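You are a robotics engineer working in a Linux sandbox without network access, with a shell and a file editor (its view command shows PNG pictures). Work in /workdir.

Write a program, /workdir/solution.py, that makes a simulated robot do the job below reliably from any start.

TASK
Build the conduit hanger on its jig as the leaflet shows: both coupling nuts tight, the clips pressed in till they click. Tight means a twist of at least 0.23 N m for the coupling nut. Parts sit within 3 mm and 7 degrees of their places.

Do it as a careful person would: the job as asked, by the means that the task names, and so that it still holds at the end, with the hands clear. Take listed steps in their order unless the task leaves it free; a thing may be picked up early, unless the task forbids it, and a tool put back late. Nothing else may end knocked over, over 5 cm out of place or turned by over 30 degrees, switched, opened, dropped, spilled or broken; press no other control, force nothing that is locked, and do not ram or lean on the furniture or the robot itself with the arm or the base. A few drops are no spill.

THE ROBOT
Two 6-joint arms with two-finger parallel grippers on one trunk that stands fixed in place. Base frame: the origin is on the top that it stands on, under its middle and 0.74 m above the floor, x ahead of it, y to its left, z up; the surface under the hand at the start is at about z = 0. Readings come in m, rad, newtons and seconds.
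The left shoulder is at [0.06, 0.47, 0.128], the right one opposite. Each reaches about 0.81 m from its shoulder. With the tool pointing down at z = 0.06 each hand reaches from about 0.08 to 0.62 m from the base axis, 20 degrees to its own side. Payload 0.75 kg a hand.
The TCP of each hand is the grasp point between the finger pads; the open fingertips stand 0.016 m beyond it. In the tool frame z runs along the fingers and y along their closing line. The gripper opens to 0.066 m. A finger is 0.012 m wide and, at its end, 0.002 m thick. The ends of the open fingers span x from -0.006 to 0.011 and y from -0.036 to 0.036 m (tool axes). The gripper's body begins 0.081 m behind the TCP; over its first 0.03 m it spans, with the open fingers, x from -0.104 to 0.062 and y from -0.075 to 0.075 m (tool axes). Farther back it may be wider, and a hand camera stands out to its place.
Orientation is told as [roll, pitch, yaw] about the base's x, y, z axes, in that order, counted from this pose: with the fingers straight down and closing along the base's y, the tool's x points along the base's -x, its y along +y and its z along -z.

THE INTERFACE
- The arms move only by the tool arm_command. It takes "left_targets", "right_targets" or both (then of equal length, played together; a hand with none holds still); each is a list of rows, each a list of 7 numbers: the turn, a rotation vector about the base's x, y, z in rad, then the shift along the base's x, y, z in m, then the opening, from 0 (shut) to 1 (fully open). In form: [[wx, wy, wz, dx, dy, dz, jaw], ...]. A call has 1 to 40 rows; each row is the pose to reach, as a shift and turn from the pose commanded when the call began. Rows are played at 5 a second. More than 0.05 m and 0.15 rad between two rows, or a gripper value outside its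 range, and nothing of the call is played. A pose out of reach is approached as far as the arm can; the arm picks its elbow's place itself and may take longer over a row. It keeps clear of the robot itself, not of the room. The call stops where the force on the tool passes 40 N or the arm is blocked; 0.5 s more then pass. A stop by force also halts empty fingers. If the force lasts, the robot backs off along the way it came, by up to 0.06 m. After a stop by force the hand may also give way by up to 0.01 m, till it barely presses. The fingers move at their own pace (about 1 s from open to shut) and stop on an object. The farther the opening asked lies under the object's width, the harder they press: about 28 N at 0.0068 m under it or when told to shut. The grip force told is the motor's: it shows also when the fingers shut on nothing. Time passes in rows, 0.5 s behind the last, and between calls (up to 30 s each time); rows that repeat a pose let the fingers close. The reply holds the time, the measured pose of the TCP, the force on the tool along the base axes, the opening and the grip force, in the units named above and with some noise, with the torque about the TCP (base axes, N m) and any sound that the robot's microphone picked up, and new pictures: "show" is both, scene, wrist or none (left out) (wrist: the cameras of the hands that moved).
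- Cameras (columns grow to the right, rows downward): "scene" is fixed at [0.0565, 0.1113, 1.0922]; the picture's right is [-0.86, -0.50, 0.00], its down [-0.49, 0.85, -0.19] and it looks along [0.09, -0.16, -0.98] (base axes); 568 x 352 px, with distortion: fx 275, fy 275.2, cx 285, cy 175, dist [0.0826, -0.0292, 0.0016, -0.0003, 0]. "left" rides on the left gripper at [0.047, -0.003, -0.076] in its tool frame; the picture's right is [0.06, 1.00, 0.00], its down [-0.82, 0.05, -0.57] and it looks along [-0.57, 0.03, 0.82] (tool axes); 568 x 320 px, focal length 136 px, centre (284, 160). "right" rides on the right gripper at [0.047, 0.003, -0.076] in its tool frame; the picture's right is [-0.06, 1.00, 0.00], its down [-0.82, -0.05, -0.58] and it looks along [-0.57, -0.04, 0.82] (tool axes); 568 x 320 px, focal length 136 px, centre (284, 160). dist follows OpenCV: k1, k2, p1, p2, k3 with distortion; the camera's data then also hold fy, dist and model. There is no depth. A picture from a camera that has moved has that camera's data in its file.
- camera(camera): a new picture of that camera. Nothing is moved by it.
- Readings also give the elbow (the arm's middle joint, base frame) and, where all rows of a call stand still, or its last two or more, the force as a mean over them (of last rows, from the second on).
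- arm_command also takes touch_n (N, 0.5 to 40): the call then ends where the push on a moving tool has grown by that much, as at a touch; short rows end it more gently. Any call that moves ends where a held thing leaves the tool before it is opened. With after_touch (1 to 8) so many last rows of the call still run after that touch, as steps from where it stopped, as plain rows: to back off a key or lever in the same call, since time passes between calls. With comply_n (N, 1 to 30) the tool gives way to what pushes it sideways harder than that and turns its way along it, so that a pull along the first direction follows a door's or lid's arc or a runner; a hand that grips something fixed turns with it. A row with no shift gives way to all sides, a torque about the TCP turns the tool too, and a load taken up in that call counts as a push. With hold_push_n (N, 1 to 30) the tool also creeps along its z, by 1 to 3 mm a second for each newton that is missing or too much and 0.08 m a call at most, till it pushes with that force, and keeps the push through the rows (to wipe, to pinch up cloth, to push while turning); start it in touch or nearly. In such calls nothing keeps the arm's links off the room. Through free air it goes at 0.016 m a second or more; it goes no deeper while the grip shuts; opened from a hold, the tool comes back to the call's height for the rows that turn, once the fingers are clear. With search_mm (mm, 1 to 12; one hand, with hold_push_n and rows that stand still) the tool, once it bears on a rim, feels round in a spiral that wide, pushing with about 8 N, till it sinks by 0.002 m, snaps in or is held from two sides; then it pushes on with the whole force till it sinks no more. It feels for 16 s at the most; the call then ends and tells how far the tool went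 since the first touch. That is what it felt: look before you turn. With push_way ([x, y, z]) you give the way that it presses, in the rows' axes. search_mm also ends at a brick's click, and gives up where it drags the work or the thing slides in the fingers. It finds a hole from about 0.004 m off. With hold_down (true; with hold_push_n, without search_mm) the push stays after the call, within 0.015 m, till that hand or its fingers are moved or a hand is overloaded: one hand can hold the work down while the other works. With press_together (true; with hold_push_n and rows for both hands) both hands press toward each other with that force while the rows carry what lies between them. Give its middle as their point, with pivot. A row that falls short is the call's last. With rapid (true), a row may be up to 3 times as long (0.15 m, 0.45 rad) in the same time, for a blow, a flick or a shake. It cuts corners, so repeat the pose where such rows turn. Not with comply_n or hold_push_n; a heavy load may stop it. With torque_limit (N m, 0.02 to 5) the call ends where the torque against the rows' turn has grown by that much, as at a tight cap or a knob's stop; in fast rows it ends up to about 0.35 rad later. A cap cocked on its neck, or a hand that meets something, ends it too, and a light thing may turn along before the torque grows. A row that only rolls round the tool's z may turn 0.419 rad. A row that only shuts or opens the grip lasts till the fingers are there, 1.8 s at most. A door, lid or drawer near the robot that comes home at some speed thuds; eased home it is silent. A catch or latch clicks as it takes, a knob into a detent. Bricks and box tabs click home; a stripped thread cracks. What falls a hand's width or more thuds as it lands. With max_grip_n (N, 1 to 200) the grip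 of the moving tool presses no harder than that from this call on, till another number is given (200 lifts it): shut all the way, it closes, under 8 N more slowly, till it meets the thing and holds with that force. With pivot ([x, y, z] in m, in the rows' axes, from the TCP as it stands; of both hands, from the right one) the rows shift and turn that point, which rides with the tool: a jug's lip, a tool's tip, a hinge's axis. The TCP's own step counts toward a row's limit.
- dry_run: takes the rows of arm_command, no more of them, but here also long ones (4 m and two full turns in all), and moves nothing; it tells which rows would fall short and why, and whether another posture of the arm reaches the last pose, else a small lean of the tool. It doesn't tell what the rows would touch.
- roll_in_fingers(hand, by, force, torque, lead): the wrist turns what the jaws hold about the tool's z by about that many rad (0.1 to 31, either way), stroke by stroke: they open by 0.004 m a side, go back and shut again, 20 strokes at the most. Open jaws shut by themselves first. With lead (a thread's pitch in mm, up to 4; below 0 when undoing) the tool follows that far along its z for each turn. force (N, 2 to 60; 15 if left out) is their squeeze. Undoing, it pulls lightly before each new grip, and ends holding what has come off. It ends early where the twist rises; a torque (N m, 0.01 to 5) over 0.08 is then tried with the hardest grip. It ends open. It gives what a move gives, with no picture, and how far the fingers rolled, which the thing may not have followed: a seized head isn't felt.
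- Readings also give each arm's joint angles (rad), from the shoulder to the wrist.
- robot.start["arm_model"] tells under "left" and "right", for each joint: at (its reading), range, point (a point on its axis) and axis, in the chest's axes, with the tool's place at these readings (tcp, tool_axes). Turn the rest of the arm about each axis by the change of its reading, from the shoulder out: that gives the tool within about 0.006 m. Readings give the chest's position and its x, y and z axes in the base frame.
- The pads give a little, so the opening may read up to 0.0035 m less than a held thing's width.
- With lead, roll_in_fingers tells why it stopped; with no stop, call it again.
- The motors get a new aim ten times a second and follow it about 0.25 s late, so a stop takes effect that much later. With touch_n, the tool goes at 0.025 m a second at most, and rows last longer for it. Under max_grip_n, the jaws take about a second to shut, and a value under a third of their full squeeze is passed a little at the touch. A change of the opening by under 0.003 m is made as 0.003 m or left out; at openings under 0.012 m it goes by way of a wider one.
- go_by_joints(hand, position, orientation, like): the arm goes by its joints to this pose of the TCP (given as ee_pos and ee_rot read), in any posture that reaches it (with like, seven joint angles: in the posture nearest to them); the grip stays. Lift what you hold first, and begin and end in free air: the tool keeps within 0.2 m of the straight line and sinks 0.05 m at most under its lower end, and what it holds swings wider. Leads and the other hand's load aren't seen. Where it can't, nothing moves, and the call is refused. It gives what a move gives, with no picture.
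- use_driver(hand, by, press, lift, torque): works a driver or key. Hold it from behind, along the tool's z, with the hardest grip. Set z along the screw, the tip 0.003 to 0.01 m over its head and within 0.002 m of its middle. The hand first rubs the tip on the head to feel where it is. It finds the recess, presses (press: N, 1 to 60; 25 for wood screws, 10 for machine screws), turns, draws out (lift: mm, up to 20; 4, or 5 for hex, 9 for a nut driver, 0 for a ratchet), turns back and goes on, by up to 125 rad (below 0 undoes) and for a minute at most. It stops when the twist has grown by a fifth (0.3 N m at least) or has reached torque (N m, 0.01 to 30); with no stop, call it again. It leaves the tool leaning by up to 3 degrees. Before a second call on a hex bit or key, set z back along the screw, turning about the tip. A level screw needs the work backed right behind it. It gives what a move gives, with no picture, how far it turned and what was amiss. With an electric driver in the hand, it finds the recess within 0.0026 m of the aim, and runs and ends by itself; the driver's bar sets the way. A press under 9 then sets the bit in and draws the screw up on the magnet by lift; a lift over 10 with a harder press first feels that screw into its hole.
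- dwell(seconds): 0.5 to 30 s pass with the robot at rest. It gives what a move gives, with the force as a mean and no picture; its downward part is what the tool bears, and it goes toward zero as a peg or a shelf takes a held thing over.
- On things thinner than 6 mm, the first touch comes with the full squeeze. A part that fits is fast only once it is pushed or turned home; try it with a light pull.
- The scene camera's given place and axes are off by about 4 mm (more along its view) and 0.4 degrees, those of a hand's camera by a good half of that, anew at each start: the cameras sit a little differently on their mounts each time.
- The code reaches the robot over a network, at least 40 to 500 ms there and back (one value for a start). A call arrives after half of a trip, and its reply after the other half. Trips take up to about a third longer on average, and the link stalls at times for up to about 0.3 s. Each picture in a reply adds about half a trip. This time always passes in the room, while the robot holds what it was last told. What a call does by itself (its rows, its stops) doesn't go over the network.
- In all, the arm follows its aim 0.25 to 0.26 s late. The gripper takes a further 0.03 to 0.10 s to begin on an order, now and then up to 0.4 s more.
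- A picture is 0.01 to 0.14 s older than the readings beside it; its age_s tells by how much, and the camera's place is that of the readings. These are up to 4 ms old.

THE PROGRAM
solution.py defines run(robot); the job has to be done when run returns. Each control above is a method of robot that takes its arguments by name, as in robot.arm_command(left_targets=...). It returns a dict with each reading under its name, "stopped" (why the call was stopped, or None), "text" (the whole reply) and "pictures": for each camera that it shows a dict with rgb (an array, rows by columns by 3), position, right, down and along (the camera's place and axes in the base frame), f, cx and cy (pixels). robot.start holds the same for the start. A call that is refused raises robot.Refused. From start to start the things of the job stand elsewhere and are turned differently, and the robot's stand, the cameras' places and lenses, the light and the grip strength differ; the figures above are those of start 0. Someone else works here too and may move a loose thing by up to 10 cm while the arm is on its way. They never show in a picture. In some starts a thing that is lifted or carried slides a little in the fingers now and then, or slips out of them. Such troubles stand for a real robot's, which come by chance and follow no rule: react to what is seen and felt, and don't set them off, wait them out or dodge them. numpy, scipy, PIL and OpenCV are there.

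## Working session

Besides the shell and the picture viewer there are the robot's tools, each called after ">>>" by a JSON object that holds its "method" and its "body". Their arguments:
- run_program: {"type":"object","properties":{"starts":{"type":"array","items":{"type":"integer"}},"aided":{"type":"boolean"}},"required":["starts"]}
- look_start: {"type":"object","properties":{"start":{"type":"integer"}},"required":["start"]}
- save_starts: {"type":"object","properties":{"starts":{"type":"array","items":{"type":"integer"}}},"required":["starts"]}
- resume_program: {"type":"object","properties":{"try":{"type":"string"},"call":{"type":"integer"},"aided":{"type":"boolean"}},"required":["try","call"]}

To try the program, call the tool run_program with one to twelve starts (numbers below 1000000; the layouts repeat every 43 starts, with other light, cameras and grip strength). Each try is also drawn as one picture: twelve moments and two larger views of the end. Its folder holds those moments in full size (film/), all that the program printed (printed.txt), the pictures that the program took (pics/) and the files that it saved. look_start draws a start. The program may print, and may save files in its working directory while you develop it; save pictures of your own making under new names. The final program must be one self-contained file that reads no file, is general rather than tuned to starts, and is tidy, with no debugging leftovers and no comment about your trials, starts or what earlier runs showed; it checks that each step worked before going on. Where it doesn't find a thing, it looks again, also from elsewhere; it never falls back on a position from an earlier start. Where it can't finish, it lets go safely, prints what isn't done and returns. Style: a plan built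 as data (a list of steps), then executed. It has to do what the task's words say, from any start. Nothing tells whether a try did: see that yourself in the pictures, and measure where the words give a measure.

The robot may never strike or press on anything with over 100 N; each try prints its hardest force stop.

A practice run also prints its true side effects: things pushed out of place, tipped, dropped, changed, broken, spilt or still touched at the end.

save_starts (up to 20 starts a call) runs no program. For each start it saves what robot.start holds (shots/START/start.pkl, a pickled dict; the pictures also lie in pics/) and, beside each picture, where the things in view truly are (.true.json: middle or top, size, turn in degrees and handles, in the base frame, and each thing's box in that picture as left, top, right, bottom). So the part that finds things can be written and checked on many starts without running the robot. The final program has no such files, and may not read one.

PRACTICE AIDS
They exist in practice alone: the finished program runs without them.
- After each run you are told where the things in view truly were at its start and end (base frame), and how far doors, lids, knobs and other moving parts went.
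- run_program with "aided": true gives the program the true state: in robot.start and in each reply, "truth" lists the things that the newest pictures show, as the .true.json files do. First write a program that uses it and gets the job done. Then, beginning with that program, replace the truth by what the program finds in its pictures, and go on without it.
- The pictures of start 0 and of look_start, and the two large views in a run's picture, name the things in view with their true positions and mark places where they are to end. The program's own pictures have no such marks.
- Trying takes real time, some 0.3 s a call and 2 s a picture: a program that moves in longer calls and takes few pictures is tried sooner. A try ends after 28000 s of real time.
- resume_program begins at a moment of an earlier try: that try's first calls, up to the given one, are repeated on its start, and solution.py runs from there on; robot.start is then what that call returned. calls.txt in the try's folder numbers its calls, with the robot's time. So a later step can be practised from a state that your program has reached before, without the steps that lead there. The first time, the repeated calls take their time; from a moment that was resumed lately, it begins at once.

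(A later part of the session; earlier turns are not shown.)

>>> {"method": "run_program", "body": {"starts": [87,88,89,90,91,92,93,94,95,96,97,98], "aided": true}}

```text
start 87: the program ran to its end; ended at 1605 s after 630 calls; force stops 0; side effects: none; picture: runs/029_start87/film.png
truly, at the start (base frame, m): slotted strut middle [0.392, 0.167, 0.011], turned -101.0 degrees; hex bolt middle [0.193, 0.152, 0.024], turned 98.0 degrees; square washer middle [0.289, 0.442, 0.017], turned -89.0 degrees; saddle washer middle [0.18, 0.305, 0.008], turned 50.0 degrees; hex bolt middle [0.089, 0.132, 0.024], turned 72.0 degrees; square washer middle [0.29, 0.37, 0.017], turned -89.0 degrees; saddle washer middle [0.433, 0.37, 0.008], turned 24.0 degrees; coupling nut middle [0.104, -0.152, 0.009], turned 106.0 degrees; coupling nut middle [0.175, -0.173, 0.009], turned 63.0 degrees; small conduit clip middle [0.414, -0.196, 0.015], turned -118.0 degrees; large conduit clip middle [0.441, -0.247, 0.018], turned -102.0 degrees; large conduit clip middle [0.371, -0.359, 0.011], turned 92.0 degrees; small conduit clip middle [0.179, -0.066, 0.011], turned 122.0 degrees; clip holder middle [0.35, -0.2, 0.008], turned -90.0 degrees; spanner middle [0.439, -0.187, 0.005], turned -87.0 degrees; washer holder middle [0.29, 0.406, 0.007], turned -89.0 degrees
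truly, at the end (base frame, m): slotted strut middle [0.28, 0.1, 0.041], turned 90.0 degrees; square washer middle [0.28, -0.025, 0.027], turned 89.0 degrees; saddle washer middle [0.28, 0.225, 0.049], turned 90.0 degrees; hex bolt middle [0.28, -0.025, 0.042], turned 145.0 degrees; saddle washer middle [0.28, -0.025, 0.049], turned -90.0 degrees; coupling nut middle [0.28, -0.025, 0.072], turned 151.0 degrees; coupling nut middle [0.28, 0.225, 0.072], turned -80.0 degrees; small conduit clip middle [0.28, 0.025, 0.061], turned 90.0 degrees; large conduit clip middle [0.28, 0.125, 0.064], turned -90.0 degrees; large conduit clip middle [0.28, 0.075, 0.064], turned -90.0 degrees; small conduit clip middle [0.28, 0.175, 0.061], turned -90.0 degrees; washer holder middle [0.29, 0.406, 0.007], turned -89.0 degrees; clip holder middle [0.348, -0.201, 0.008], turned -90.0 degrees; spanner middle [0.439, -0.187, 0.005], turned -87.0 degrees
The hanger is built.
end call 630 t 1605 cpu 138 MB 191

start 88: the program ran to its end; ended at 1429 s after 610 calls; force stops 0; side effects: none; picture: runs/029_start88/film.png
truly, at the start (base frame, m): slotted strut middle [0.387, 0.057, 0.011], turned -87.0 degrees; hex bolt middle [0.144, 0.038, 0.024], turned 9.0 degrees; square washer middle [0.3, 0.43, 0.017], turned -87.0 degrees; saddle washer middle [0.578, 0.294, 0.008], turned -106.0 degrees; hex bolt middle [0.126, 0.331, 0.024], turned 123.0 degrees; square washer middle [0.304, 0.358, 0.017], turned -87.0 degrees; saddle washer middle [0.2, 0.33, 0.008], turned 152.0 degrees; coupling nut middle [0.249, -0.363, 0.009], turned 165.0 degrees; coupling nut middle [0.178, -0.01, 0.009], turned 68.0 degrees; small conduit clip middle [0.184, -0.259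, 0.011], turned 75.0 degrees; large conduit clip middle [0.422, -0.4, 0.011], turned -94.0 degrees; large conduit clip middle [0.208, -0.17, 0.011], turned -46.0 degrees; small conduit clip middle [0.269, -0.425, 0.011], turned -101.0 degrees; clip holder middle [0.35, -0.25, 0.008], turned -90.0 degrees; spanner middle [0.431, -0.227, 0.005], turned -92.0 degrees; conduit hanger leaflet middle [0.623, -0.059, 0.133], turned -99.0 degrees
truly, at the end (base frame, m): slotted strut middle [0.279, 0.05, 0.041], turned 90.0 degrees; hex bolt middle [0.28, 0.175, 0.042], turned -92.0 degrees; square washer middle [0.28, -0.075, 0.027], turned 90.0 degrees; saddle washer middle [0.279, -0.075, 0.049], turned 90.0 degrees; hex bolt middle [0.28, -0.075, 0.042], turned -34.0 degrees; saddle washer middle [0.279, 0.175, 0.049], turned 90.0 degrees; coupling nut middle [0.28, -0.075, 0.072], turned -146.0 degrees; coupling nut middle [0.28, 0.175, 0.072], turned -82.0 degrees; small conduit clip middle [0.279, 0.125, 0.061], turned -90.0 degrees; large conduit clip middle [0.279, 0.025, 0.064], turned 90.0 degrees; large conduit clip middle [0.279, 0.075, 0.064], turned -90.0 degrees; small conduit clip middle [0.279, -0.025, 0.061], turned 90.0 degrees; washer holder middle [0.302, 0.394, 0.007], turned -87.0 degrees; clip holder middle [0.35, -0.25, 0.008], turned -90.0 degrees; spanner middle [0.431, -0.227, 0.005], turned -92.0 degrees
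The hanger is built.
end call 610 t 1429 cpu 154 MB 190

start 89: the program ran to its end; ended at 1474 s after 596 calls; force stops 0; side effects: none; picture: runs/029_start89/film.png
truly, at the start (base frame, m): slotted strut middle [0.189, 0.007, 0.011], turned -84.0 degrees; hex bolt middle [0.18, 0.226, 0.024], turned 17.0 degrees; square washer middle [0.321, 0.289, 0.017], turned -90.0 degrees; saddle washer middle [0.406, 0.293, 0.008], turned 155.0 degrees; hex bolt middle [0.442, 0.13, 0.024], turned -135.0 degrees; square washer middle [0.321, 0.217, 0.017], turned -90.0 degrees; saddle washer middle [0.5, 0.315, 0.008], turned -135.0 degrees; coupling nut middle [0.412, -0.133, 0.009], turned -142.0 degrees; coupling nut middle [0.338, -0.474, 0.009], turned -165.0 degrees; small conduit clip middle [0.151, -0.247, 0.011], turned 135.0 degrees; large conduit clip middle [0.438, -0.229, 0.011], turned -84.0 degrees; large conduit clip middle [0.214, -0.448, 0.011], turned -30.0 degrees; small conduit clip middle [0.229, -0.301, 0.011], turned -151.0 degrees; washer holder middle [0.321, 0.253, 0.007], turned -90.0 degrees; clip holder middle [0.35, -0.35, 0.008], turned -90.0 degrees; conduit hanger leaflet middle [0.612, 0.013, 0.133], turned -96.0 degrees
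truly, at the end (base frame, m): slotted strut middle [0.28, -0.05, 0.041], turned -90.0 degrees; square washer middle [0.28, -0.175, 0.027], turned 0.0 degrees; saddle washer middle [0.28, 0.075, 0.049], turned 90.0 degrees; saddle washer middle [0.279, -0.174, 0.049], turned -90.0 degrees; coupling nut middle [0.28, 0.075, 0.072], turned 33.0 degrees; coupling nut middle [0.28, -0.175, 0.072], turned -95.0 degrees; small conduit clip middle [0.28, 0.025, 0.061], turned 90.0 degrees; large conduit clip middle [0.28, -0.025, 0.064], turned 90.0 degrees; large conduit clip middle [0.28, -0.075, 0.064], turned 90.0 degrees; small conduit clip middle [0.28, -0.125, 0.061], turned 90.0 degrees; clip holder middle [0.35, -0.35, 0.008], turned -90.0 degrees; spanner middle [0.477, -0.375, 0.005], turned -73.0 degrees; washer holder middle [0.321, 0.253, 0.007], turned -90.0 degrees
The hanger is built.
end call 596 t 1474 cpu 142 MB 189

start 90: the program ran to its end; ended at 1458 s after 560 calls; force stops 0; side effects: none; picture: runs/029_start90/film.png
truly, at the start (base frame, m): slotted strut middle [0.361, 0.112, 0.011], turned 90.0 degrees; hex bolt middle [0.423, 0.203, 0.024], turned -40.0 degrees; square washer middle [0.283, 0.382, 0.017], turned -100.0 degrees; saddle washer middle [0.314, 0.47, 0.008], turned 103.0 degrees; hex bolt middle [0.414, 0.138, 0.024], turned -175.0 degrees; square washer middle [0.27, 0.312, 0.017], turned -100.0 degrees; saddle washer middle [0.125, 0.131, 0.008], turned -2.0 degrees; coupling nut middle [0.271, -0.249, 0.009], turned 119.0 degrees; coupling nut middle [0.451, -0.065, 0.009], turned -22.0 degrees; small conduit clip middle [0.451, -0.146, 0.016], turned -136.0 degrees; large conduit clip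 middle [0.418, -0.214, 0.015], turned -37.0 degrees; large conduit clip middle [0.213, -0.326, 0.011], turned -169.0 degrees; small conduit clip middle [0.286, -0.426, 0.011], turned 36.0 degrees; washer holder middle [0.276, 0.347, 0.007], turned -100.0 degrees; clip holder middle [0.35, -0.25, 0.008], turned -90.0 degrees; spanner middle [0.446, -0.218, 0.005], turned -77.0 degrees
truly, at the end (base frame, m): slotted strut middle [0.28, 0.05, 0.041], turned -90.0 degrees; hex bolt middle [0.28, -0.075, 0.042], turned -155.0 degrees; square washer middle [0.28, -0.075, 0.027], turned 89.0 degrees; saddle washer middle [0.279, -0.075, 0.049], turned -90.0 degrees; saddle washer middle [0.28, 0.175, 0.049], turned -91.0 degrees; coupling nut middle [0.28, -0.075, 0.072], turned 148.0 degrees; coupling nut middle [0.28, 0.175, 0.072], turned 38.0 degrees; small conduit clip middle [0.28, 0.125, 0.061], turned -90.0 degrees; large conduit clip middle [0.28, 0.075, 0.064], turned -90.0 degrees; large conduit clip middle [0.28, 0.025, 0.064], turned 90.0 degrees; small conduit clip middle [0.28, -0.025, 0.061], turned 90.0 degrees; washer holder middle [0.276, 0.347, 0.007], turned -100.0 degrees; clip holder middle [0.35, -0.25, 0.008], turned -90.0 degrees; spanner middle [0.446, -0.218, 0.005], turned -77.0 degrees
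The hanger is built.
end call 560 t 1458 cpu 143 MB 192

start 91: the program ran to its end; ended at 3153 s after 1176 calls; force stops 0; side effects: none; picture: runs/029_start91/film.png
truly, at the start (base frame, m): slotted strut middle [0.27, -0.065, 0.011], turned -93.0 degrees; hex bolt middle [0.354, 0.111, 0.024], turned -65.0 degrees; square washer middle [0.266, 0.236, 0.017], turned -86.0 degrees; saddle washer middle [0.351, 0.228, 0.008], turned 85.0 degrees; hex bolt middle [0.105, 0.084, 0.024], turned 108.0 degrees; square washer middle [0.271, 0.164, 0.017], turned -86.0 degrees; saddle washer middle [0.361, -0.066, 0.008], turned 8.0 degrees; coupling nut middle [0.038, -0.079, 0.009], turned -147.0 degrees; coupling nut middle [0.019, -0.141, 0.009], turned -176.0 degrees; small conduit clip middle [0.224, -0.4, 0.011], turned -40.0 degrees; large conduit clip middle [0.355, -0.2, 0.011], turned -2.0 degrees; large conduit clip middle [0.017, -0.31, 0.011], turned 139.0 degrees; small conduit clip middle [0.286, -0.526, 0.011], turned -101.0 degrees; spanner middle [0.365, -0.358, 0.005], turned -80.0 degrees; clip holder middle [0.265, -0.362, 0.008], turned -84.0 degrees; washer holder middle [0.269, 0.2, 0.007], turned -86.0 degrees
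truly, at the end (base frame, m): slotted strut middle [0.179, -0.05, 0.041], turned -90.0 degrees; hex bolt middle [0.18, -0.175, 0.042], turned 28.0 degrees; square washer middle [0.18, -0.175, 0.027], turned -90.0 degrees; saddle washer middle [0.18, 0.075, 0.049], turned -90.0 degrees; square washer middle [0.181, 0.075, 0.027], turned 179.0 degrees; saddle washer middle [0.179, -0.174, 0.049], turned -90.0 degrees; coupling nut middle [0.186, -0.134, 0.06], turned 157.0 degrees; coupling nut middle [0.18, 0.075, 0.072], turned -166.0 degrees; small conduit clip middle [0.224, -0.4, 0.011], turned -40.0 degrees; large conduit clip middle [0.355, -0.2, 0.011], turned -2.0 degrees; large conduit clip middle [0.017, -0.31, 0.011], turned 139.0 degrees; small conduit clip middle [0.286, -0.526, 0.011], turned -101.0 degrees; clip holder middle [0.265, -0.362, 0.008], turned -84.0 degrees; spanner middle [0.365, -0.358, 0.005], turned -80.0 degrees; washer holder middle [0.269, 0.2, 0.007], turned -86.0 degrees
Giving up: the coupling nut at +125 mm did not work out.
Not done: the coupling nut at +125 mm; the small clip at -75 mm; the large clip at -25 mm; the large
end call 1176 t 3153 cpu 378 MB 195

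start 92: the program ran to its end; ended at 1530 s after 626 calls; force stops 0; side effects: none; picture: runs/029_start92/film.png
truly, at the start (base frame, m): slotted strut middle [0.329, -0.048, 0.011], turned 88.0 degrees; hex bolt middle [0.153, -0.032, 0.024], turned 69.0 degrees; square washer middle [0.24, 0.241, 0.017], turned -117.0 degrees; saddle washer middle [0.442, 0.185, 0.008], turned 36.0 degrees; hex bolt middle [0.387, -0.115, 0.024], turned -66.0 degrees; square washer middle [0.208, 0.177, 0.017], turned -117.0 degrees; saddle washer middle [0.359, 0.237, 0.008], turned 11.0 degrees; coupling nut middle [0.346, -0.232, 0.009], turned 31.0 degrees; coupling nut middle [0.232, -0.397, 0.009], turned -26.0 degrees; small conduit clip middle [0.231, -0.449, 0.011], turned 5.0 degrees; large conduit clip middle [0.046, -0.315, 0.011], turned -145.0 degrees; large conduit clip middle [0.417, -0.294, 0.011], turned -112.0 degrees; small conduit clip middle [0.066, -0.201, 0.011], turned -88.0 degrees; washer holder middle [0.224, 0.209, 0.007], turned -117.0 degrees; clip holder middle [0.3, -0.4, 0.008], turned -90.0 degrees; conduit hanger leaflet middle [0.59, -0.136, 0.133], turned -83.0 degrees
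truly, at the end (base frame, m): slotted strut middle [0.23, -0.099, 0.041], turned 90.0 degrees; square washer middle [0.231, -0.225, 0.027], turned -90.0 degrees; saddle washer middle [0.23, -0.224, 0.049], turned -90.0 degrees; hex bolt middle [0.23, -0.225, 0.042], turned 26.0 degrees; saddle washer middle [0.23, 0.025, 0.049], turned -90.0 degrees; coupling nut middle [0.23, 0.025, 0.072], turned -73.0 degrees; coupling nut middle [0.23, -0.225, 0.072], turned -146.0 degrees; small conduit clip middle [0.23, -0.174, 0.061], turned -90.0 degrees; large conduit clip middle [0.23, -0.124, 0.064], turned 90.0 degrees; large conduit clip middle [0.23, -0.074, 0.064], turned 90.0 degrees; small conduit clip middle [0.231, -0.024, 0.061], turned -90.0 degrees; clip holder middle [0.3, -0.4, 0.008], turned -90.0 degrees; spanner middle [0.398, -0.421, 0.005], turned -86.0 degrees; washer holder middle [0.224, 0.209, 0.007], turned -117.0 degrees
The hanger is built.
end call 626 t 1530 cpu 147 MB 194

start 93: the program ran to its end; ended at 1582 s after 568 calls; force stops 0; side effects: none; picture: runs/029_start93/film.png
truly, at the start (base frame, m): slotted strut middle [0.395, 0.05, 0.011], turned -90.0 degrees; hex bolt middle [0.218, 0.265, 0.024], turned 19.0 degrees; square washer middle [0.444, 0.324, 0.017], turned -82.0 degrees; saddle washer middle [0.218, 0.351, 0.008], turned 144.0 degrees; hex bolt middle [0.462, 0.182, 0.024], turned 63.0 degrees; square washer middle [0.453, 0.253, 0.017], turned -82.0 degrees; saddle washer middle [0.461, 0.105, 0.008], turned -82.0 degrees; coupling nut middle [0.344, 0.132, 0.009], turned -56.0 degrees; coupling nut middle [0.457, -0.12, 0.009], turned -93.0 degrees; small conduit clip middle [0.467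, 0.029, 0.011], turned 120.0 degrees; large conduit clip middle [0.184, -0.007, 0.011], turned -180.0 degrees; large conduit clip middle [0.161, -0.341, 0.011], turned 60.0 degrees; small conduit clip middle [0.411, -0.228, 0.014], turned 73.0 degrees; washer holder middle [0.449, 0.289, 0.007], turned -82.0 degrees; clip holder middle [0.35, -0.25, 0.008], turned -90.0 degrees; spanner middle [0.436, -0.262, 0.005], turned -90.0 degrees
truly, at the end (base frame, m): slotted strut middle [0.28, 0.05, 0.041], turned 90.0 degrees; square washer middle [0.28, -0.076, 0.027], turned 90.0 degrees; saddle washer middle [0.28, 0.175, 0.049], turned 90.0 degrees; hex bolt middle [0.28, -0.075, 0.042], turned 85.0 degrees; saddle washer middle [0.28, -0.075, 0.049], turned -90.0 degrees; coupling nut middle [0.28, 0.175, 0.072], turned 35.0 degrees; coupling nut middle [0.28, -0.075, 0.072], turned 31.0 degrees; small conduit clip middle [0.28, 0.125, 0.061], turned -90.0 degrees; large conduit clip middle [0.28, 0.075, 0.064], turned 90.0 degrees; large conduit clip middle [0.28, 0.025, 0.064], turned -90.0 degrees; small conduit clip middle [0.279, -0.025, 0.061], turned -90.0 degrees; clip holder middle [0.35, -0.25, 0.008], turned -90.0 degrees; washer holder middle [0.449, 0.289, 0.007], turned -82.0 degrees; spanner middle [0.436, -0.262, 0.005], turned -90.0 degrees
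The hanger is built.
end call 568 t 1582 cpu 138 MB 194

start 94: the program ran to its end; ended at 1474 s after 633 calls; force stops 0; side effects: none; picture: runs/029_start94/film.png
truly, at the start (base frame, m): slotted strut middle [0.395, 0.05, 0.011], turned -90.0 degrees; hex bolt middle [0.458, 0.322, 0.024], turned -89.0 degrees; square washer middle [0.33, 0.391, 0.017], turned -98.0 degrees; saddle washer middle [0.468, 0.144, 0.008], turned -58.0 degrees; hex bolt middle [0.352, 0.133, 0.024], turned 85.0 degrees; square washer middle [0.321, 0.32, 0.017], turned -98.0 degrees; saddle washer middle [0.524, 0.423, 0.008], turned 128.0 degrees; coupling nut middle [0.19, 0.034, 0.009], turned 40.0 degrees; coupling nut middle [0.295, -0.234, 0.009], turned -13.0 degrees; small conduit clip middle [0.188, -0.378, 0.011], turned 148.0 degrees; large conduit clip middle [0.15, -0.165, 0.011], turned -150.0 degrees; large conduit clip middle [0.161, -0.06, 0.011], turned -120.0 degrees; small conduit clip middle [0.466, -0.28, 0.018], turned 130.0 degrees; clip holder middle [0.35, -0.25, 0.008], turned -90.0 degrees; spanner middle [0.466, -0.281, 0.005], turned -95.0 degrees; washer holder middle [0.326, 0.356, 0.007], turned -98.0 degrees
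truly, at the end (base frame, m): slotted strut middle [0.279, 0.05, 0.041], turned 90.0 degrees; hex bolt middle [0.28, -0.075, 0.042], turned -95.0 degrees; square washer middle [0.281, -0.075, 0.027], turned -91.0 degrees; saddle washer middle [0.279, 0.175, 0.049], turned -90.0 degrees; saddle washer middle [0.28, -0.075, 0.049], turned 90.0 degrees; coupling nut middle [0.28, 0.175, 0.072], turned 95.0 degrees; coupling nut middle [0.28, -0.075, 0.072], turned 149.0 degrees; small conduit clip middle [0.279, -0.025, 0.061], turned 90.0 degrees; large conduit clip middle [0.279, 0.025, 0.064], turned -90.0 degrees; large conduit clip middle [0.279, 0.075, 0.064], turned -90.0 degrees; small conduit clip middle [0.279, 0.125, 0.061], turned -90.0 degrees; washer holder middle [0.325, 0.356, 0.007], turned -98.0 degrees; clip holder middle [0.35, -0.25, 0.008], turned -90.0 degrees; spanner middle [0.466, -0.281, 0.005], turned -95.0 degrees
The hanger is built.
end call 633 t 1474 cpu 139 MB 190

start 95: the program ran to its end; ended at 1505 s after 629 calls; force stops 0; side effects: none; picture: runs/029_start95/film.png
truly, at the start (base frame, m): slotted strut middle [0.313, 0.104, 0.011], turned -92.0 degrees; hex bolt middle [0.098, 0.35, 0.024], turned 162.0 degrees; square washer middle [0.291, 0.403, 0.017], turned -127.0 degrees; saddle washer middle [0.399, 0.277, 0.008], turned -174.0 degrees; hex bolt middle [0.124, 0.291, 0.024], turned -55.0 degrees; square washer middle [0.248, 0.345, 0.017], turned -127.0 degrees; saddle washer middle [0.388, 0.36, 0.008], turned 15.0 degrees; coupling nut middle [0.369, -0.039, 0.009], turned -104.0 degrees; small conduit clip middle [0.236, -0.225, 0.011], turned -39.0 degrees; large conduit clip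 middle [0.403, 0.04, 0.011], turned 154.0 degrees; large conduit clip middle [0.044, -0.231, 0.011], turned 110.0 degrees; small conduit clip middle [0.153, -0.172, 0.011], turned 61.0 degrees; spanner middle [0.395, -0.182, 0.005], turned -82.0 degrees; washer holder middle [0.27, 0.374, 0.007], turned -127.0 degrees; clip holder middle [0.3, -0.25, 0.008], turned -90.0 degrees; conduit hanger leaflet middle [0.567, 0.087, 0.133], turned -85.0 degrees
truly, at the end (base frame, m): slotted strut middle [0.23, 0.05, 0.041], turned 90.0 degrees; square washer middle [0.23, -0.075, 0.027], turned 90.0 degrees; saddle washer middle [0.23, 0.175, 0.049], turned -91.0 degrees; saddle washer middle [0.229, -0.075, 0.049], turned -90.0 degrees; coupling nut middle [0.23, 0.175, 0.072], turned -92.0 degrees; coupling nut middle [0.23, -0.075, 0.072], turned -142.0 degrees; small conduit clip middle [0.23, -0.025, 0.061], turned -90.0 degrees; large conduit clip middle [0.23, 0.075, 0.064], turned -90.0 degrees; large conduit clip middle [0.23, 0.025, 0.064], turned -90.0 degrees; small conduit clip middle [0.23, 0.125, 0.061], turned 90.0 degrees; washer holder middle [0.27, 0.374, 0.007], turned -127.0 degrees; clip holder middle [0.3, -0.25, 0.008], turned -90.0 degrees; spanner middle [0.395, -0.182, 0.005], turned -82.0 degrees
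The hanger is built.
end call 629 t 1505 cpu 136 MB 190

start 96: the program ran to its end; ended at 1562 s after 664 calls; force stops 0; side effects: none; picture: runs/029_start96/film.png
truly, at the start (base frame, m): slotted strut middle [0.389, -0.139, 0.011], turned -94.0 degrees; hex bolt middle [0.525, 0.148, 0.024], turned -138.0 degrees; square washer middle [0.336, 0.191, 0.017], turned -83.0 degrees; saddle washer middle [0.217, 0.109, 0.008], turned -84.0 degrees; hex bolt middle [0.415, 0.054, 0.024], turned -117.0 degrees; square washer middle [0.345, 0.12, 0.017], turned -83.0 degrees; saddle washer middle [0.164, 0.244, 0.008], turned 123.0 degrees; coupling nut middle [0.29, -0.504, 0.009], turned -88.0 degrees; coupling nut middle [0.282, -0.426, 0.009], turned 126.0 degrees; small conduit clip middle [0.193, -0.214, 0.011], turned 125.0 degrees; large conduit clip middle [0.46, -0.103, 0.011], turned -93.0 degrees; large conduit clip middle [0.406, -0.352, 0.011], turned 83.0 degrees; small conduit clip middle [0.052, -0.271, 0.011], turned -85.0 degrees; washer holder middle [0.34, 0.156, 0.007], turned -83.0 degrees; clip holder middle [0.35, -0.45, 0.008], turned -90.0 degrees; spanner middle [0.461, -0.363, 0.005], turned -87.0 degrees
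truly, at the end (base frame, m): slotted strut middle [0.28, -0.149, 0.041], turned 90.0 degrees; hex bolt middle [0.28, -0.275, 0.042], turned 26.0 degrees; square washer middle [0.281, -0.274, 0.027], turned -90.0 degrees; saddle washer middle [0.28, -0.025, 0.049], turned -90.0 degrees; saddle washer middle [0.28, -0.275, 0.049], turned -90.0 degrees; coupling nut middle [0.28, -0.025, 0.072], turned -101.0 degrees; coupling nut middle [0.28, -0.275, 0.072], turned 6.0 degrees; small conduit clip middle [0.28, -0.074, 0.061], turned -89.0 degrees; large conduit clip middle [0.28, -0.124, 0.064], turned 90.0 degrees; large conduit clip middle [0.28, -0.174, 0.064], turned -90.0 degrees; small conduit clip middle [0.28, -0.224, 0.061], turned -90.0 degrees; clip holder middle [0.35, -0.45, 0.008], turned -90.0 degrees; spanner middle [0.461, -0.363, 0.005], turned -87.0 degrees; washer holder middle [0.34, 0.156, 0.007], turned -83.0 degrees
The hanger is built.
end call 664 t 1562 cpu 154 MB 192

start 97: the program ran to its end; ended at 1848 s after 767 calls; force stops 0; side effects: none; picture: runs/029_start97/film.png
truly, at the start (base frame, m): slotted strut middle [0.364, 0.047, 0.011], turned -108.0 degrees; hex bolt middle [0.088, 0.304, 0.024], turned -158.0 degrees; square washer middle [0.336, 0.327, 0.017], turned -85.0 degrees; saddle washer middle [0.373, 0.417, 0.008], turned 103.0 degrees; hex bolt middle [0.126, -0.077, 0.024], turned -12.0 degrees; square washer middle [0.343, 0.255, 0.017], turned -85.0 degrees; saddle washer middle [0.447, 0.273, 0.008], turned 49.0 degrees; coupling nut middle [0.062, -0.277, 0.009], turned -77.0 degrees; coupling nut middle [0.077, -0.049, 0.009], turned -42.0 degrees; small conduit clip middle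 [0.139, -0.249, 0.011], turned -106.0 degrees; large conduit clip middle [0.199, -0.373, 0.011], turned -66.0 degrees; large conduit clip middle [0.121, -0.165, 0.011], turned 21.0 degrees; small conduit clip middle [0.383, -0.367, 0.015], turned -114.0 degrees; conduit hanger leaflet middle [0.559, -0.109, 0.133], turned -91.0 degrees; clip holder middle [0.3, -0.3, 0.008], turned -90.0 degrees; washer holder middle [0.34, 0.291, 0.007], turned -85.0 degrees
truly, at the end (base frame, m): slotted strut middle [0.229, 0.0, 0.041], turned 90.0 degrees; hex bolt middle [0.23, -0.125, 0.042], turned -94.0 degrees; square washer middle [0.231, -0.125, 0.027], turned 89.0 degrees; saddle washer middle [0.229, -0.125, 0.049], turned 90.0 degrees; square washer middle [0.231, 0.125, 0.027], turned 90.0 degrees; saddle washer middle [0.23, 0.125, 0.049], turned -90.0 degrees; coupling nut middle [0.23, -0.125, 0.072], turned -29.0 degrees; coupling nut middle [0.23, 0.125, 0.072], turned 24.0 degrees; small conduit clip middle [0.229, 0.075, 0.061], turned -89.0 degrees; large conduit clip middle [0.229, -0.025, 0.064], turned 90.0 degrees; large conduit clip middle [0.229, 0.025, 0.064], turned -90.0 degrees; small conduit clip middle [0.229, -0.075, 0.061], turned 90.0 degrees; spanner middle [0.367, -0.332, 0.005], turned -97.0 degrees; clip holder middle [0.3, -0.3, 0.008], turned -90.0 degrees; washer holder middle [0.34, 0.291, 0.007], turned -85.0 degrees
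solution.py:892: RuntimeWarning: invalid value encountered in arccos
  return np.arccos([min(1.0, (rest[2, :3] @ (pose @ self.twins)[:, 2, :3].T).max()) for rest in self.rests])
The hanger is built.
end call 767 t 1848 cpu 152 MB 221

start 98: the program ran to its end; ended at 1283 s after 544 calls; force stops 0; side effects: none; picture: runs/029_start98/film.png
truly, at the start (base frame, m): slotted strut middle [0.357, -0.047, 0.011], turned -93.0 degrees; hex bolt middle [0.141, -0.052, 0.024], turned -42.0 degrees; square washer middle [0.357, 0.305, 0.017], turned -109.0 degrees; saddle washer middle [0.469, 0.231, 0.008], turned 114.0 degrees; hex bolt middle [0.063, -0.042, 0.024], turned 14.0 degrees; square washer middle [0.333, 0.237, 0.017], turned -109.0 degrees; saddle washer middle [0.116, 0.198, 0.008], turned -5.0 degrees; coupling nut middle [0.416, -0.201, 0.009], turned 115.0 degrees; coupling nut middle [0.135, -0.364, 0.009], turned -105.0 degrees; small conduit clip middle [0.357, -0.24, 0.011], turned -164.0 degrees; large conduit clip middle [0.232, -0.267, 0.011], turned 153.0 degrees; large conduit clip middle [0.246, -0.478, 0.011], turned -159.0 degrees; small conduit clip middle [0.22, -0.392, 0.011], turned -180.0 degrees; spanner middle [0.393, -0.382, 0.005], turned -86.0 degrees; clip holder middle [0.3, -0.35, 0.008], turned -90.0 degrees; conduit hanger leaflet middle [0.58, -0.129, 0.133], turned -83.0 degrees
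truly, at the end (base frame, m): slotted strut middle [0.23, -0.049, 0.041], turned -90.0 degrees; square washer middle [0.23, -0.176, 0.027], turned -90.0 degrees; saddle washer middle [0.229, -0.175, 0.049], turned 89.0 degrees; saddle washer middle [0.231, 0.076, 0.049], turned -90.0 degrees; coupling nut middle [0.23, 0.075, 0.072], turned -99.0 degrees; coupling nut middle [0.23, -0.175, 0.072], turned -154.0 degrees; small conduit clip middle [0.23, 0.026, 0.061], turned -90.0 degrees; large conduit clip middle [0.23, -0.024, 0.064], turned -90.0 degrees; large conduit clip middle [0.23, -0.074, 0.064], turned 90.0 degrees; small conduit clip middle [0.23, -0.124, 0.061], turned 90.0 degrees; clip holder middle [0.3, -0.35, 0.008], turned -90.0 degrees; spanner middle [0.393, -0.382, 0.005], turned -86.0 degrees; washer holder middle [0.345, 0.271, 0.007], turned -109.0 degrees
The hanger is built.
end call 544 t 1283 cpu 134 MB 194
```

```bash
cd /workdir; python summ.py 029 | cut -c1-200 | uniq -f1 | head -70; awk '/== step 8/,0' runs/029_start91/notes.txt | cut -c1-260 | head -70
```

```text
029_start87 BUILT N 33 ['end call 630 t 1605 cpu 138 MB 191'] aside0
   0:L 1:L 2:L 3:L 4:L 5:L 6:L 7:LL[35.1 0.41] 8:RR 8:R 8: 8:R[35.1 0.43] 9:LL 10:RL 11:RR 12:RL 12:L
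   8@319 T the fingers did not close well on the coupling nut.
   12@571 {#595 stopped in row 8 (left hand): the held thing left the tool; the commanded pose is now the measured one}
   12@571 T stopped in row 8 (left hand): the held thing left the tool; the commanded pose is now the measured one.
029_start88 BUILT N 32 ['end call 610 t 1429 cpu 154 MB 190'] aside0
   0:L 1:Lx2 2:L 3:L 4:L 4:(s0.12) 4: 4:L 5:L 6:L 7:LLL[35.0 0.49] 8:RR[35.0 0.41] 9:RL 10:RRx2 11:RR 12:RRR
   4@155 T the strut has moved.
   4@158 T no strut lies where one was seen.
029_start89 BUILT N 33 ['end call 596 t 1474 cpu 142 MB 189'] aside0
   0:L 1:L 2:L 3:L 4:L 5:L 6:L 7:RLL[35.0 0.40] 8:RRx2[35.1 0.37] 9:RLR 10:RRR 11:RLR 12:RR
029_start90 BUILT N 33 ['end call 560 t 1458 cpu 143 MB 192'] aside0
   0:L 1:L 2:L 3:L 4:L 5:L 6:L 7:RL 7:(s0.06) 7: 7:LL[34.9 0.38] 8:RR[35.0 0.40] 9:L 10:RL 11:RR 12:RR
   7@215 T the coupling nut has moved.
   7@233 T no coupling nut lies where one was seen.
029_start91 FAILED N 32 ['end call 1176 t 3153 cpu 378 MB 195'] aside0
   0:L 1:R 2:L 3:LR 4:R 5:L 6:R 7: 7:R 7: 7: 7:(s0.03) 7: 7:RLL[35.1 0.42] 8:RLRR 8: 8: 8: 8: 8: 8: 8: 8: 8: 8: 8: 8: 8: 8: 8: 8: 8:
   7@226 T no hand gets to the coupling nut.
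   7@240 T the coupling nut has moved.
   7@249 T no hand gets to the coupling nut.
   7@261 T no coupling nut lies where one was seen.
   8@373 T the nut came off the bolt.
   8@434 T no coupling nut can be found.
   8@1173 Giving up: the coupling nut at +125 mm did not work out.
   8@1173 Not done: the coupling nut at +125 mm; the small clip at -75 mm; the large clip at -25 mm; the large clip at +25 mm; the small cli
029_start92 BUILT N 33 ['end call 626 t 1530 cpu 147 MB 194'] aside0
   0:R 1:R 2:L 3:L 4:R 5:L 6:L 7:RRR[35.0 0.42] 8:RRR[35.0 0.40] 9:RRR 10:R 10:RRR 11:RRR 12:RRRx3
   10@447 {#454 stopped in row 1 (right hand): the held thing left the tool; the commanded pose is now the measured one}
   10@447 T stopped in row 1 (right hand): the held thing left the tool; the commanded pose is now the measured one.
029_start93 BUILT N 27 ['end call 568 t 1582 cpu 138 MB 194'] aside0
   0:L 1:L 2:L 3:L 4:L 5:L 6:L 7:LLL[35.0 0.38] 8:(s-0.10) 8:RLR[35.0 0.38] 9:RL 10:LR 11:RR 12:RR
   8@303 T no coupling nut lies where one was seen.
029_start94 BUILT N 23 ['end call 633 t 1474 cpu 139 MB 190'] aside0
   0:Lx3 1:Lx2 2:L 3:L 4:L 5:L 6:L 7:LLLx2[35.1 0.33] 8:RR[35.0 0.32] 9:RL 10:RL 11:RLR 12:RL
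029_start95 BUILT N 27 ['end call 629 t 1505 cpu 136 MB 190'] aside0
   0:L 1:Lx4 2:L 3:L 4:L 5:L 6:L 7:LL[34.9 0.43] 8:RR[34.9 0.41] 9:RR 10:LL 11:RRx2 12:RR
029_start96 BUILT N 33 ['end call 664 t 1562 cpu 154 MB 192'] aside0
   0:L 1:LR 2:L 3:R 4:R 5:L 6:LR 7:R 7:R 7: 7:RL[35.1 0.40] 8:RR[35.0 0.43] 9:RR 10:RR 10:R 11:RRRx2 12:RRR
   7@246 {#251 stopped in row 5 (right hand): the force on the tool changed by as much as was asked; the commanded pose now lies on the row
   7@246 T stopped in row 5 (right hand): the force on the tool changed by as much as was asked; the commanded pose now lies on the row's l
   7@253 {#261 stopped in row 20 (right hand): the held thing left the tool; the commanded pose is now the measured one}
   7@253 T stopped in row 20 (right hand): the held thing left the tool; the commanded pose is now the measured one.
   10@491 T the large clip sits oddly in the fingers.
029_start97 BUILT N 28 ['end call 767 t 1848 cpu 152 MB 221'] aside0
   0:Rx5 1:L 2:L 3:L 4:L 5:L 6:L 7:RLL[35.0 0.41] 8:RRRx2[35.0 0.39] 9:RL 9:(s0.01) 9: 9:L 10:RL 11:RL 11:RRx3 11: 11:R 11:RRL 12:RR
   9@481 T the small clip has moved.
   9@497 T no small clip lies where one was seen.
   11@563 {#593 stopped in row 15 (left hand): the held thing left the tool; the commanded pose is now the measured one}
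   11@563 T stopped in row 15 (left hand): the held thing left the tool; the commanded pose is now the measured one.
   11@595 T it did not click.
   11@670 {#675 stopped in row 12 (right hand): the held thing left the tool; the commanded pose is now the measured one}
   11@670 T stopped in row 12 (right hand): the held thing left the tool; the commanded pose is now the measured one.
029_start98 BUILT N 33 ['end call 544 t 1283 cpu 134 MB 194'] aside0
   0:R 1:R 2:L 3:L 4:R 5:L 6:L 7:RL[35.1 0.38] 8:RR[35.1 0.42] 9:RL 10:RR 11:RLR 12:RR
== step 8 coupling nut call 373 t 1038 cpu 155
(no reach)  take right pitch 37 w 35  0.62 102 [1.8 0.3 -0.1 0.0] short [-0.9 -0.4 0.5] push 2 gap 18.6 N 32
  held 0.21 0.21 0.26 #0 82 [-1.6 -14 1.2 1.5 -0.1 0.8] h0.5 lower -0.7 aimed -3.6 push 1>5 [1.8 -0.1 -0.7]
  left 0.13 [12 -0.3 -0.6 -0.1]
   truth [353  93   9] 164.0 90 mine [360 100 8.5]
 study coupling nut rest 1 1.32 [66 63 63] [0.3 -0.8 -2.1 0.1 0.1 -0.2] [353 93 8.1] [-7.0 -7.6 -0.2]
   truth [353  93   9] 164.0 90 mine [353 93 8.5]
 take left pitch -0 w 20  0.64 105 [2.5 -0.4 0.1 0.3] short [0.2 0.4 1.1] push 2 gap 18.6 N 32
  held 0.60 0.60 0.60 #0 106 [-2.5 1.3 5.0 0.2 0.0 -0.2] h0.1 lower 0.2 aimed 0.4 push 1>8 [-0.3 -0.4 0.2]
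  left 0.43 [1.0 -0.7 0.2 0.1]
   truth [353  93   9] 176.0 90 mine [352 93 8.6]
 take right pitch 53 w 20  0.70 81 [-5.3 0.1 -0.2 0.2] short [0.7 -0.0 0.4] push 1 gap 18.6 N 32
  held 0.52 0.52 0.51 #0 93 [2.9 -1.0 3.1 0.3 0.4 -1.3] h0.7 lower 1.3 aimed -3.0 push 2>7 [-6.2 0.1 1.0]
  left 0.67 [-2.3 0.2 1.5 0.1]
   truth [380 -38  15] -91.0 0 mine [380 -38 15]
 take right pitch -0 w 17 final 0.60 74 [3.5 -0.4 0.3 -0.0] a1.9 a2.2 short [-0.9 1.0 -0.6] push 2 gap 16.0 N 32
  held 0.55 0.55 0.57 #0 59 [2.8 -30 -0.8 -1.6 0.3 -2.3] seat 0.60 741 [-0.5 -1.2 0.3 0.8]
  held 0.59 0.63 0.64 #0 59 [2.8 -37 0.4 -1.6 0.3 -2.5] seat 0.62 739 [0.2 -1.0 0.2 0.6]
h0.3 lower -0.9 aimed -3.8 push 1>10 [-0.8 0.3 1.0]
[5.2 0.09 10] h0.7 g0.0 Trouble with the coupling nut at +125 mm: the nut came off the bolt.

== step 8 coupling nut call 434 t 1220 cpu 163
 spot coupling nut 0.77 0.30 [353 -316 8.8]
 spot coupling nut 0.26 0.00 [281 70 8.4]
 spot coupling nut 0.26 0.00 [7.5 122 8.2]
 spot coupling nut 0.41 0.00 [336 -265 14]
 spot coupling nut 0.83 0.30 [354 -328 8.8]
 spot coupling nut 0.26 0.00 [396 161 8.2]
 spot coupling nut 0.76 0.30 [358 -361 8.1]
 spot bolt 0.34 0.30 [187 652 6.3]
 spot coupling nut 0.37 0.00 [276 98 15]
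 spot coupling nut 0.35 0.00 [2.3 146 8.5]
 spot bolt 0.47 0.30 [368 -396 6.9]
 spot coupling nut 0.44 0.00 [282 -512 8.4]
 spot small clip 1.40 0.00 [286 -526 12]
 spot small clip 1.37 0.00 [225 -401 12]
 spot large clip 1.28 0.00 [356 -201 11]
 spot large clip 1.13 0.00 [17 -311 11]
 spot coupling nut 0.65 0.30 [365 -395 8.8]
 spot coupling nut 0.62 0.30 [195 649 8.5]
 spot coupling nut 0.53 0.30 [131 650 8.4]
 spot coupling nut 0.46 0.00 [273 80 15]
 spot coupling nut 0.24 0.00 [4.5 137 7.9]
 spot coupling nut 0.77 0.30 [359 -357 8.7]
 spot small clip 1.37 0.00 [286 -525 12]
 spot small clip 1.20 0.00 [225 -401 11]
 spot large clip 1.26 0.00 [356 -201 10]
 spot large clip 1.11 0.00 [17 -310 11]
 spot coupling nut 0.60 0.30 [367 -400 8.7]
 spot coupling nut 0.45 0.30 [149 652 8.6]
 spot coupling nut 0.44 0.00 [276 91 15]
 spot coupling nut 0.36 0.30 [-67 465 8.7]
 spot coupling nut 0.33 0.30 [-70 -468 8.7]
 spot coupling nut 0.35 0.00 [30 582 8.3]
Trouble with the coupling nut at +125 mm: no coupling nut can be found.

== step 8 coupling nut call 503 t 1401 cpu 184
  sits 0.63 0.63 341 [0.0 2.5 -8.7 -0.8 0.7 0.8]

== step 8 coupling nut call 505 t 1413 cpu 185
 spot coupling nut 0.64 0.30 [350 -289 8.5]
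 spot bolt 0.29 0.30 [174 652 24]
 spot coupling nut 0.37 0.00 [276 97 15]
 spot coupling nut 0.29 0.00 [3.8 149 8.6]
 spot coupling nut 0.73 0.30 [358 -361 8.4]
 spot coupling nut 0.46 0.00 [282 -512 8.4]
 spot small clip 1.40 0.00 [286 -526 12]
 spot small clip 1.35 0.00 [225 -401 12]
 spot large clip 1.30 0.00 [356 -201 11]
 spot large clip 1.11 0.00 [17 -311 11]
```

```bash
cd /workdir; cat t50.py; python t50.py 029_start91 418 433 right | cut -c1-250
```

```text
from dev import *
import sys
run,lo,hi=sys.argv[1],int(sys.argv[2]),int(sys.argv[3]); side=sys.argv[4]; ims=[]
for i,(n,k,r) in enumerate(records(run)):
    if lo<=i<=hi:
        rows=k.get(side+'_targets')
        print(i,n,'rows',rows and len(rows),np.round(rows[-1],3) if rows else '',{a:b for a,b in k.items() if 'targets' not in a and a not in('like',)})
        if 'refused' in r: print(r['refused']); continue
        print('    pos',np.round(r[side+'_ee_pos'],3),'rot',np.round(r[side+'_ee_rot'],2),'q',np.round(r[side+'_joint angles'],2),'F',r[side+'_wrist_force'],'gap',r[side+'_finger_gap'])
        print('    ',[l[:400] for l in r['text'].split('\n') if 'stopped' in l or 'reach' in l or 'heard' in l])
        for c,p in r['pictures'].items():
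            im=p['rgb'].copy(); cv2.putText(im,str(i),(5,25),0,0.8,(255,255,0),2); ims.append(im)
    if i>hi: break
if ims: save(grid(ims,3),'a.png')
418 arm_command rows 6 [ 0.    0.    0.   -0.   -0.   -0.    0.47] {'touch_n': 14}
    pos [ 0.38 -0.04  0.03] rot [-0.01 -0.03 -0.97] q [ 0.94  0.75  0.    1.06 -0.02  1.34  1.91] F [1.1, 0.3, 2.0] gap 0.0327
     []
419 arm_command rows 6 [-0.   -0.    0.    0.   -0.   -0.    0.47] {'touch_n': 14}
    pos [ 0.38 -0.04  0.03] rot [-0.   -0.03 -0.96] q [ 0.94  0.75  0.    1.08 -0.03  1.33  1.91] F [1.2, 1.7, 1.9] gap 0.0327
     []
420 arm_command rows 1 [0. 0. 0. 0. 0. 0. 0.] {}
    pos [ 0.38 -0.04  0.03] rot [-0.02 -0.04 -0.96] q [ 0.94  0.76  0.    1.07 -0.03  1.34  1.91] F [-0.4, -1.3, 4.5] gap 0.016
     []
421 arm_command rows 3 [ 0.03 -0.02 -0.    0.    0.    0.04  0.  ] {}
    pos [ 0.38 -0.04  0.05] rot [-0.02 -0.04 -0.96] q [ 0.94  0.74  0.    1.04 -0.03  1.4   1.91] F [2.1, 3.5, -2.1] gap 0.016
     []
422 arm_command rows 40 [ 0.04  0.01 -1.47 -0.2  -0.14  0.04  0.  ] {}
    pos [ 0.19 -0.18  0.11] rot [ 0.03 -0.01 -2.44] q [ 1.18 -0.05  0.    2.03 -0.02  1.18 -2.66] F [1.8, 4.8, -0.4] gap 0.016
     []
423 arm_command rows 2 [0. 0. 0. 0. 0. 0. 0.] {'show': 'wrist'}
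    pos [ 0.19 -0.18  0.11] rot [ 0.03 -0.01 -2.44] q [ 1.18 -0.05  0.    2.03 -0.02  1.18 -2.66] F [0.9, 3.4, 0.4] gap 0.016
     []
424 arm_command rows 5 [-0.01 -0.01 -0.   -0.    0.   -0.02  0.  ] {'show': 'wrist'}
    pos [ 0.18 -0.18  0.1 ] rot [ 0.04  0.02 -2.44] q [ 1.19 -0.04  0.    2.06 -0.04  1.13 -2.63] F [0.3, 0.7, 1.8] gap 0.016
     []
425 arm_command rows 6 [ 0.   -0.01  0.   -0.   -0.   -0.    0.  ] {}
    pos [ 0.18 -0.18  0.1 ] rot [ 0.04  0.02 -2.44] q [ 1.19 -0.04  0.    2.07 -0.05  1.11 -2.63] F [-0.3, 1.2, 0.8] gap 0.016
     []
426 arm_command rows 4 [ 0.  0.  0. -0.  0. -0.  0.] {}
    pos [ 0.18 -0.18  0.1 ] rot [ 0.04  0.02 -2.44] q [ 1.19 -0.04  0.    2.07 -0.05  1.1  -2.63] F [0.9, -0.1, 2.0] gap 0.016
     []
427 arm_command rows 4 [ 0.  0.  0. -0.  0. -0.  0.] {}
    pos [ 0.18 -0.18  0.1 ] rot [ 0.04  0.02 -2.44] q [ 1.19 -0.04  0.    2.08 -0.05  1.1  -2.63] F [0.1, 1.4, 6.3] gap 0.016
     []
428 arm_command rows 4 [ 0.  0.  0. -0.  0. -0.  0.] {}
    pos [ 0.18 -0.18  0.1 ] rot [ 0.04  0.03 -2.44] q [ 1.19 -0.04  0.    2.08 -0.05  1.09 -2.63] F [-0.3, 0.1, 10.5] gap 0.016
     []
429 arm_command rows 20 [-0.04  0.01  1.05  0.    0.    0.    0.  ] {'torque_limit': 0.15}
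    pos [ 0.19 -0.18  0.09] rot [ 0.05 -0.01 -1.38] q [ 1.19 -0.04  0.    2.08 -0.05  1.09  2.6 ] F [2.1, 1.9, 9.5] gap 0.016
     []
430 arm_command rows 2 [ 0.02 -0.01  0.01  0.    0.    0.01  0.  ] {}
    pos [ 0.19 -0.18  0.09] rot [ 0.04 -0.01 -1.39] q [ 1.19 -0.04  0.    2.08 -0.05  1.09  2.6 ] F [0.3, -1.0, 0.9] gap 0.016
     []
431 arm_command rows 1 [0.   0.   0.   0.   0.   0.   0.46] {}
    pos [ 0.19 -0.18  0.09] rot [ 0.05 -0.01 -1.38] q [ 1.19 -0.04  0.    2.08 -0.05  1.09  2.6 ] F [-0.7, -0.5, -0.4] gap 0.03
     []
432 arm_command rows 16 [ 0.06  0.01 -1.02  0.    0.    0.    0.46] {}
    pos [ 0.19 -0.18  0.09] rot [ 0.04  0.03 -2.41] q [ 1.19 -0.04  0.    2.08 -0.05  1.09 -2.66] F [0.0, -0.2, -0.9] gap 0.03
     []
433 arm_command rows 6 [-0.04  0.04 -0.03 -0.   -0.   -0.01  0.46] {}
    pos [ 0.18 -0.18  0.09] rot [ 0.03 -0.01 -2.43] q [ 1.18 -0.02  0.    2.07 -0.02  1.11 -2.66] F [-0.5, 0.1, 2.5] gap 0.03
     []
```

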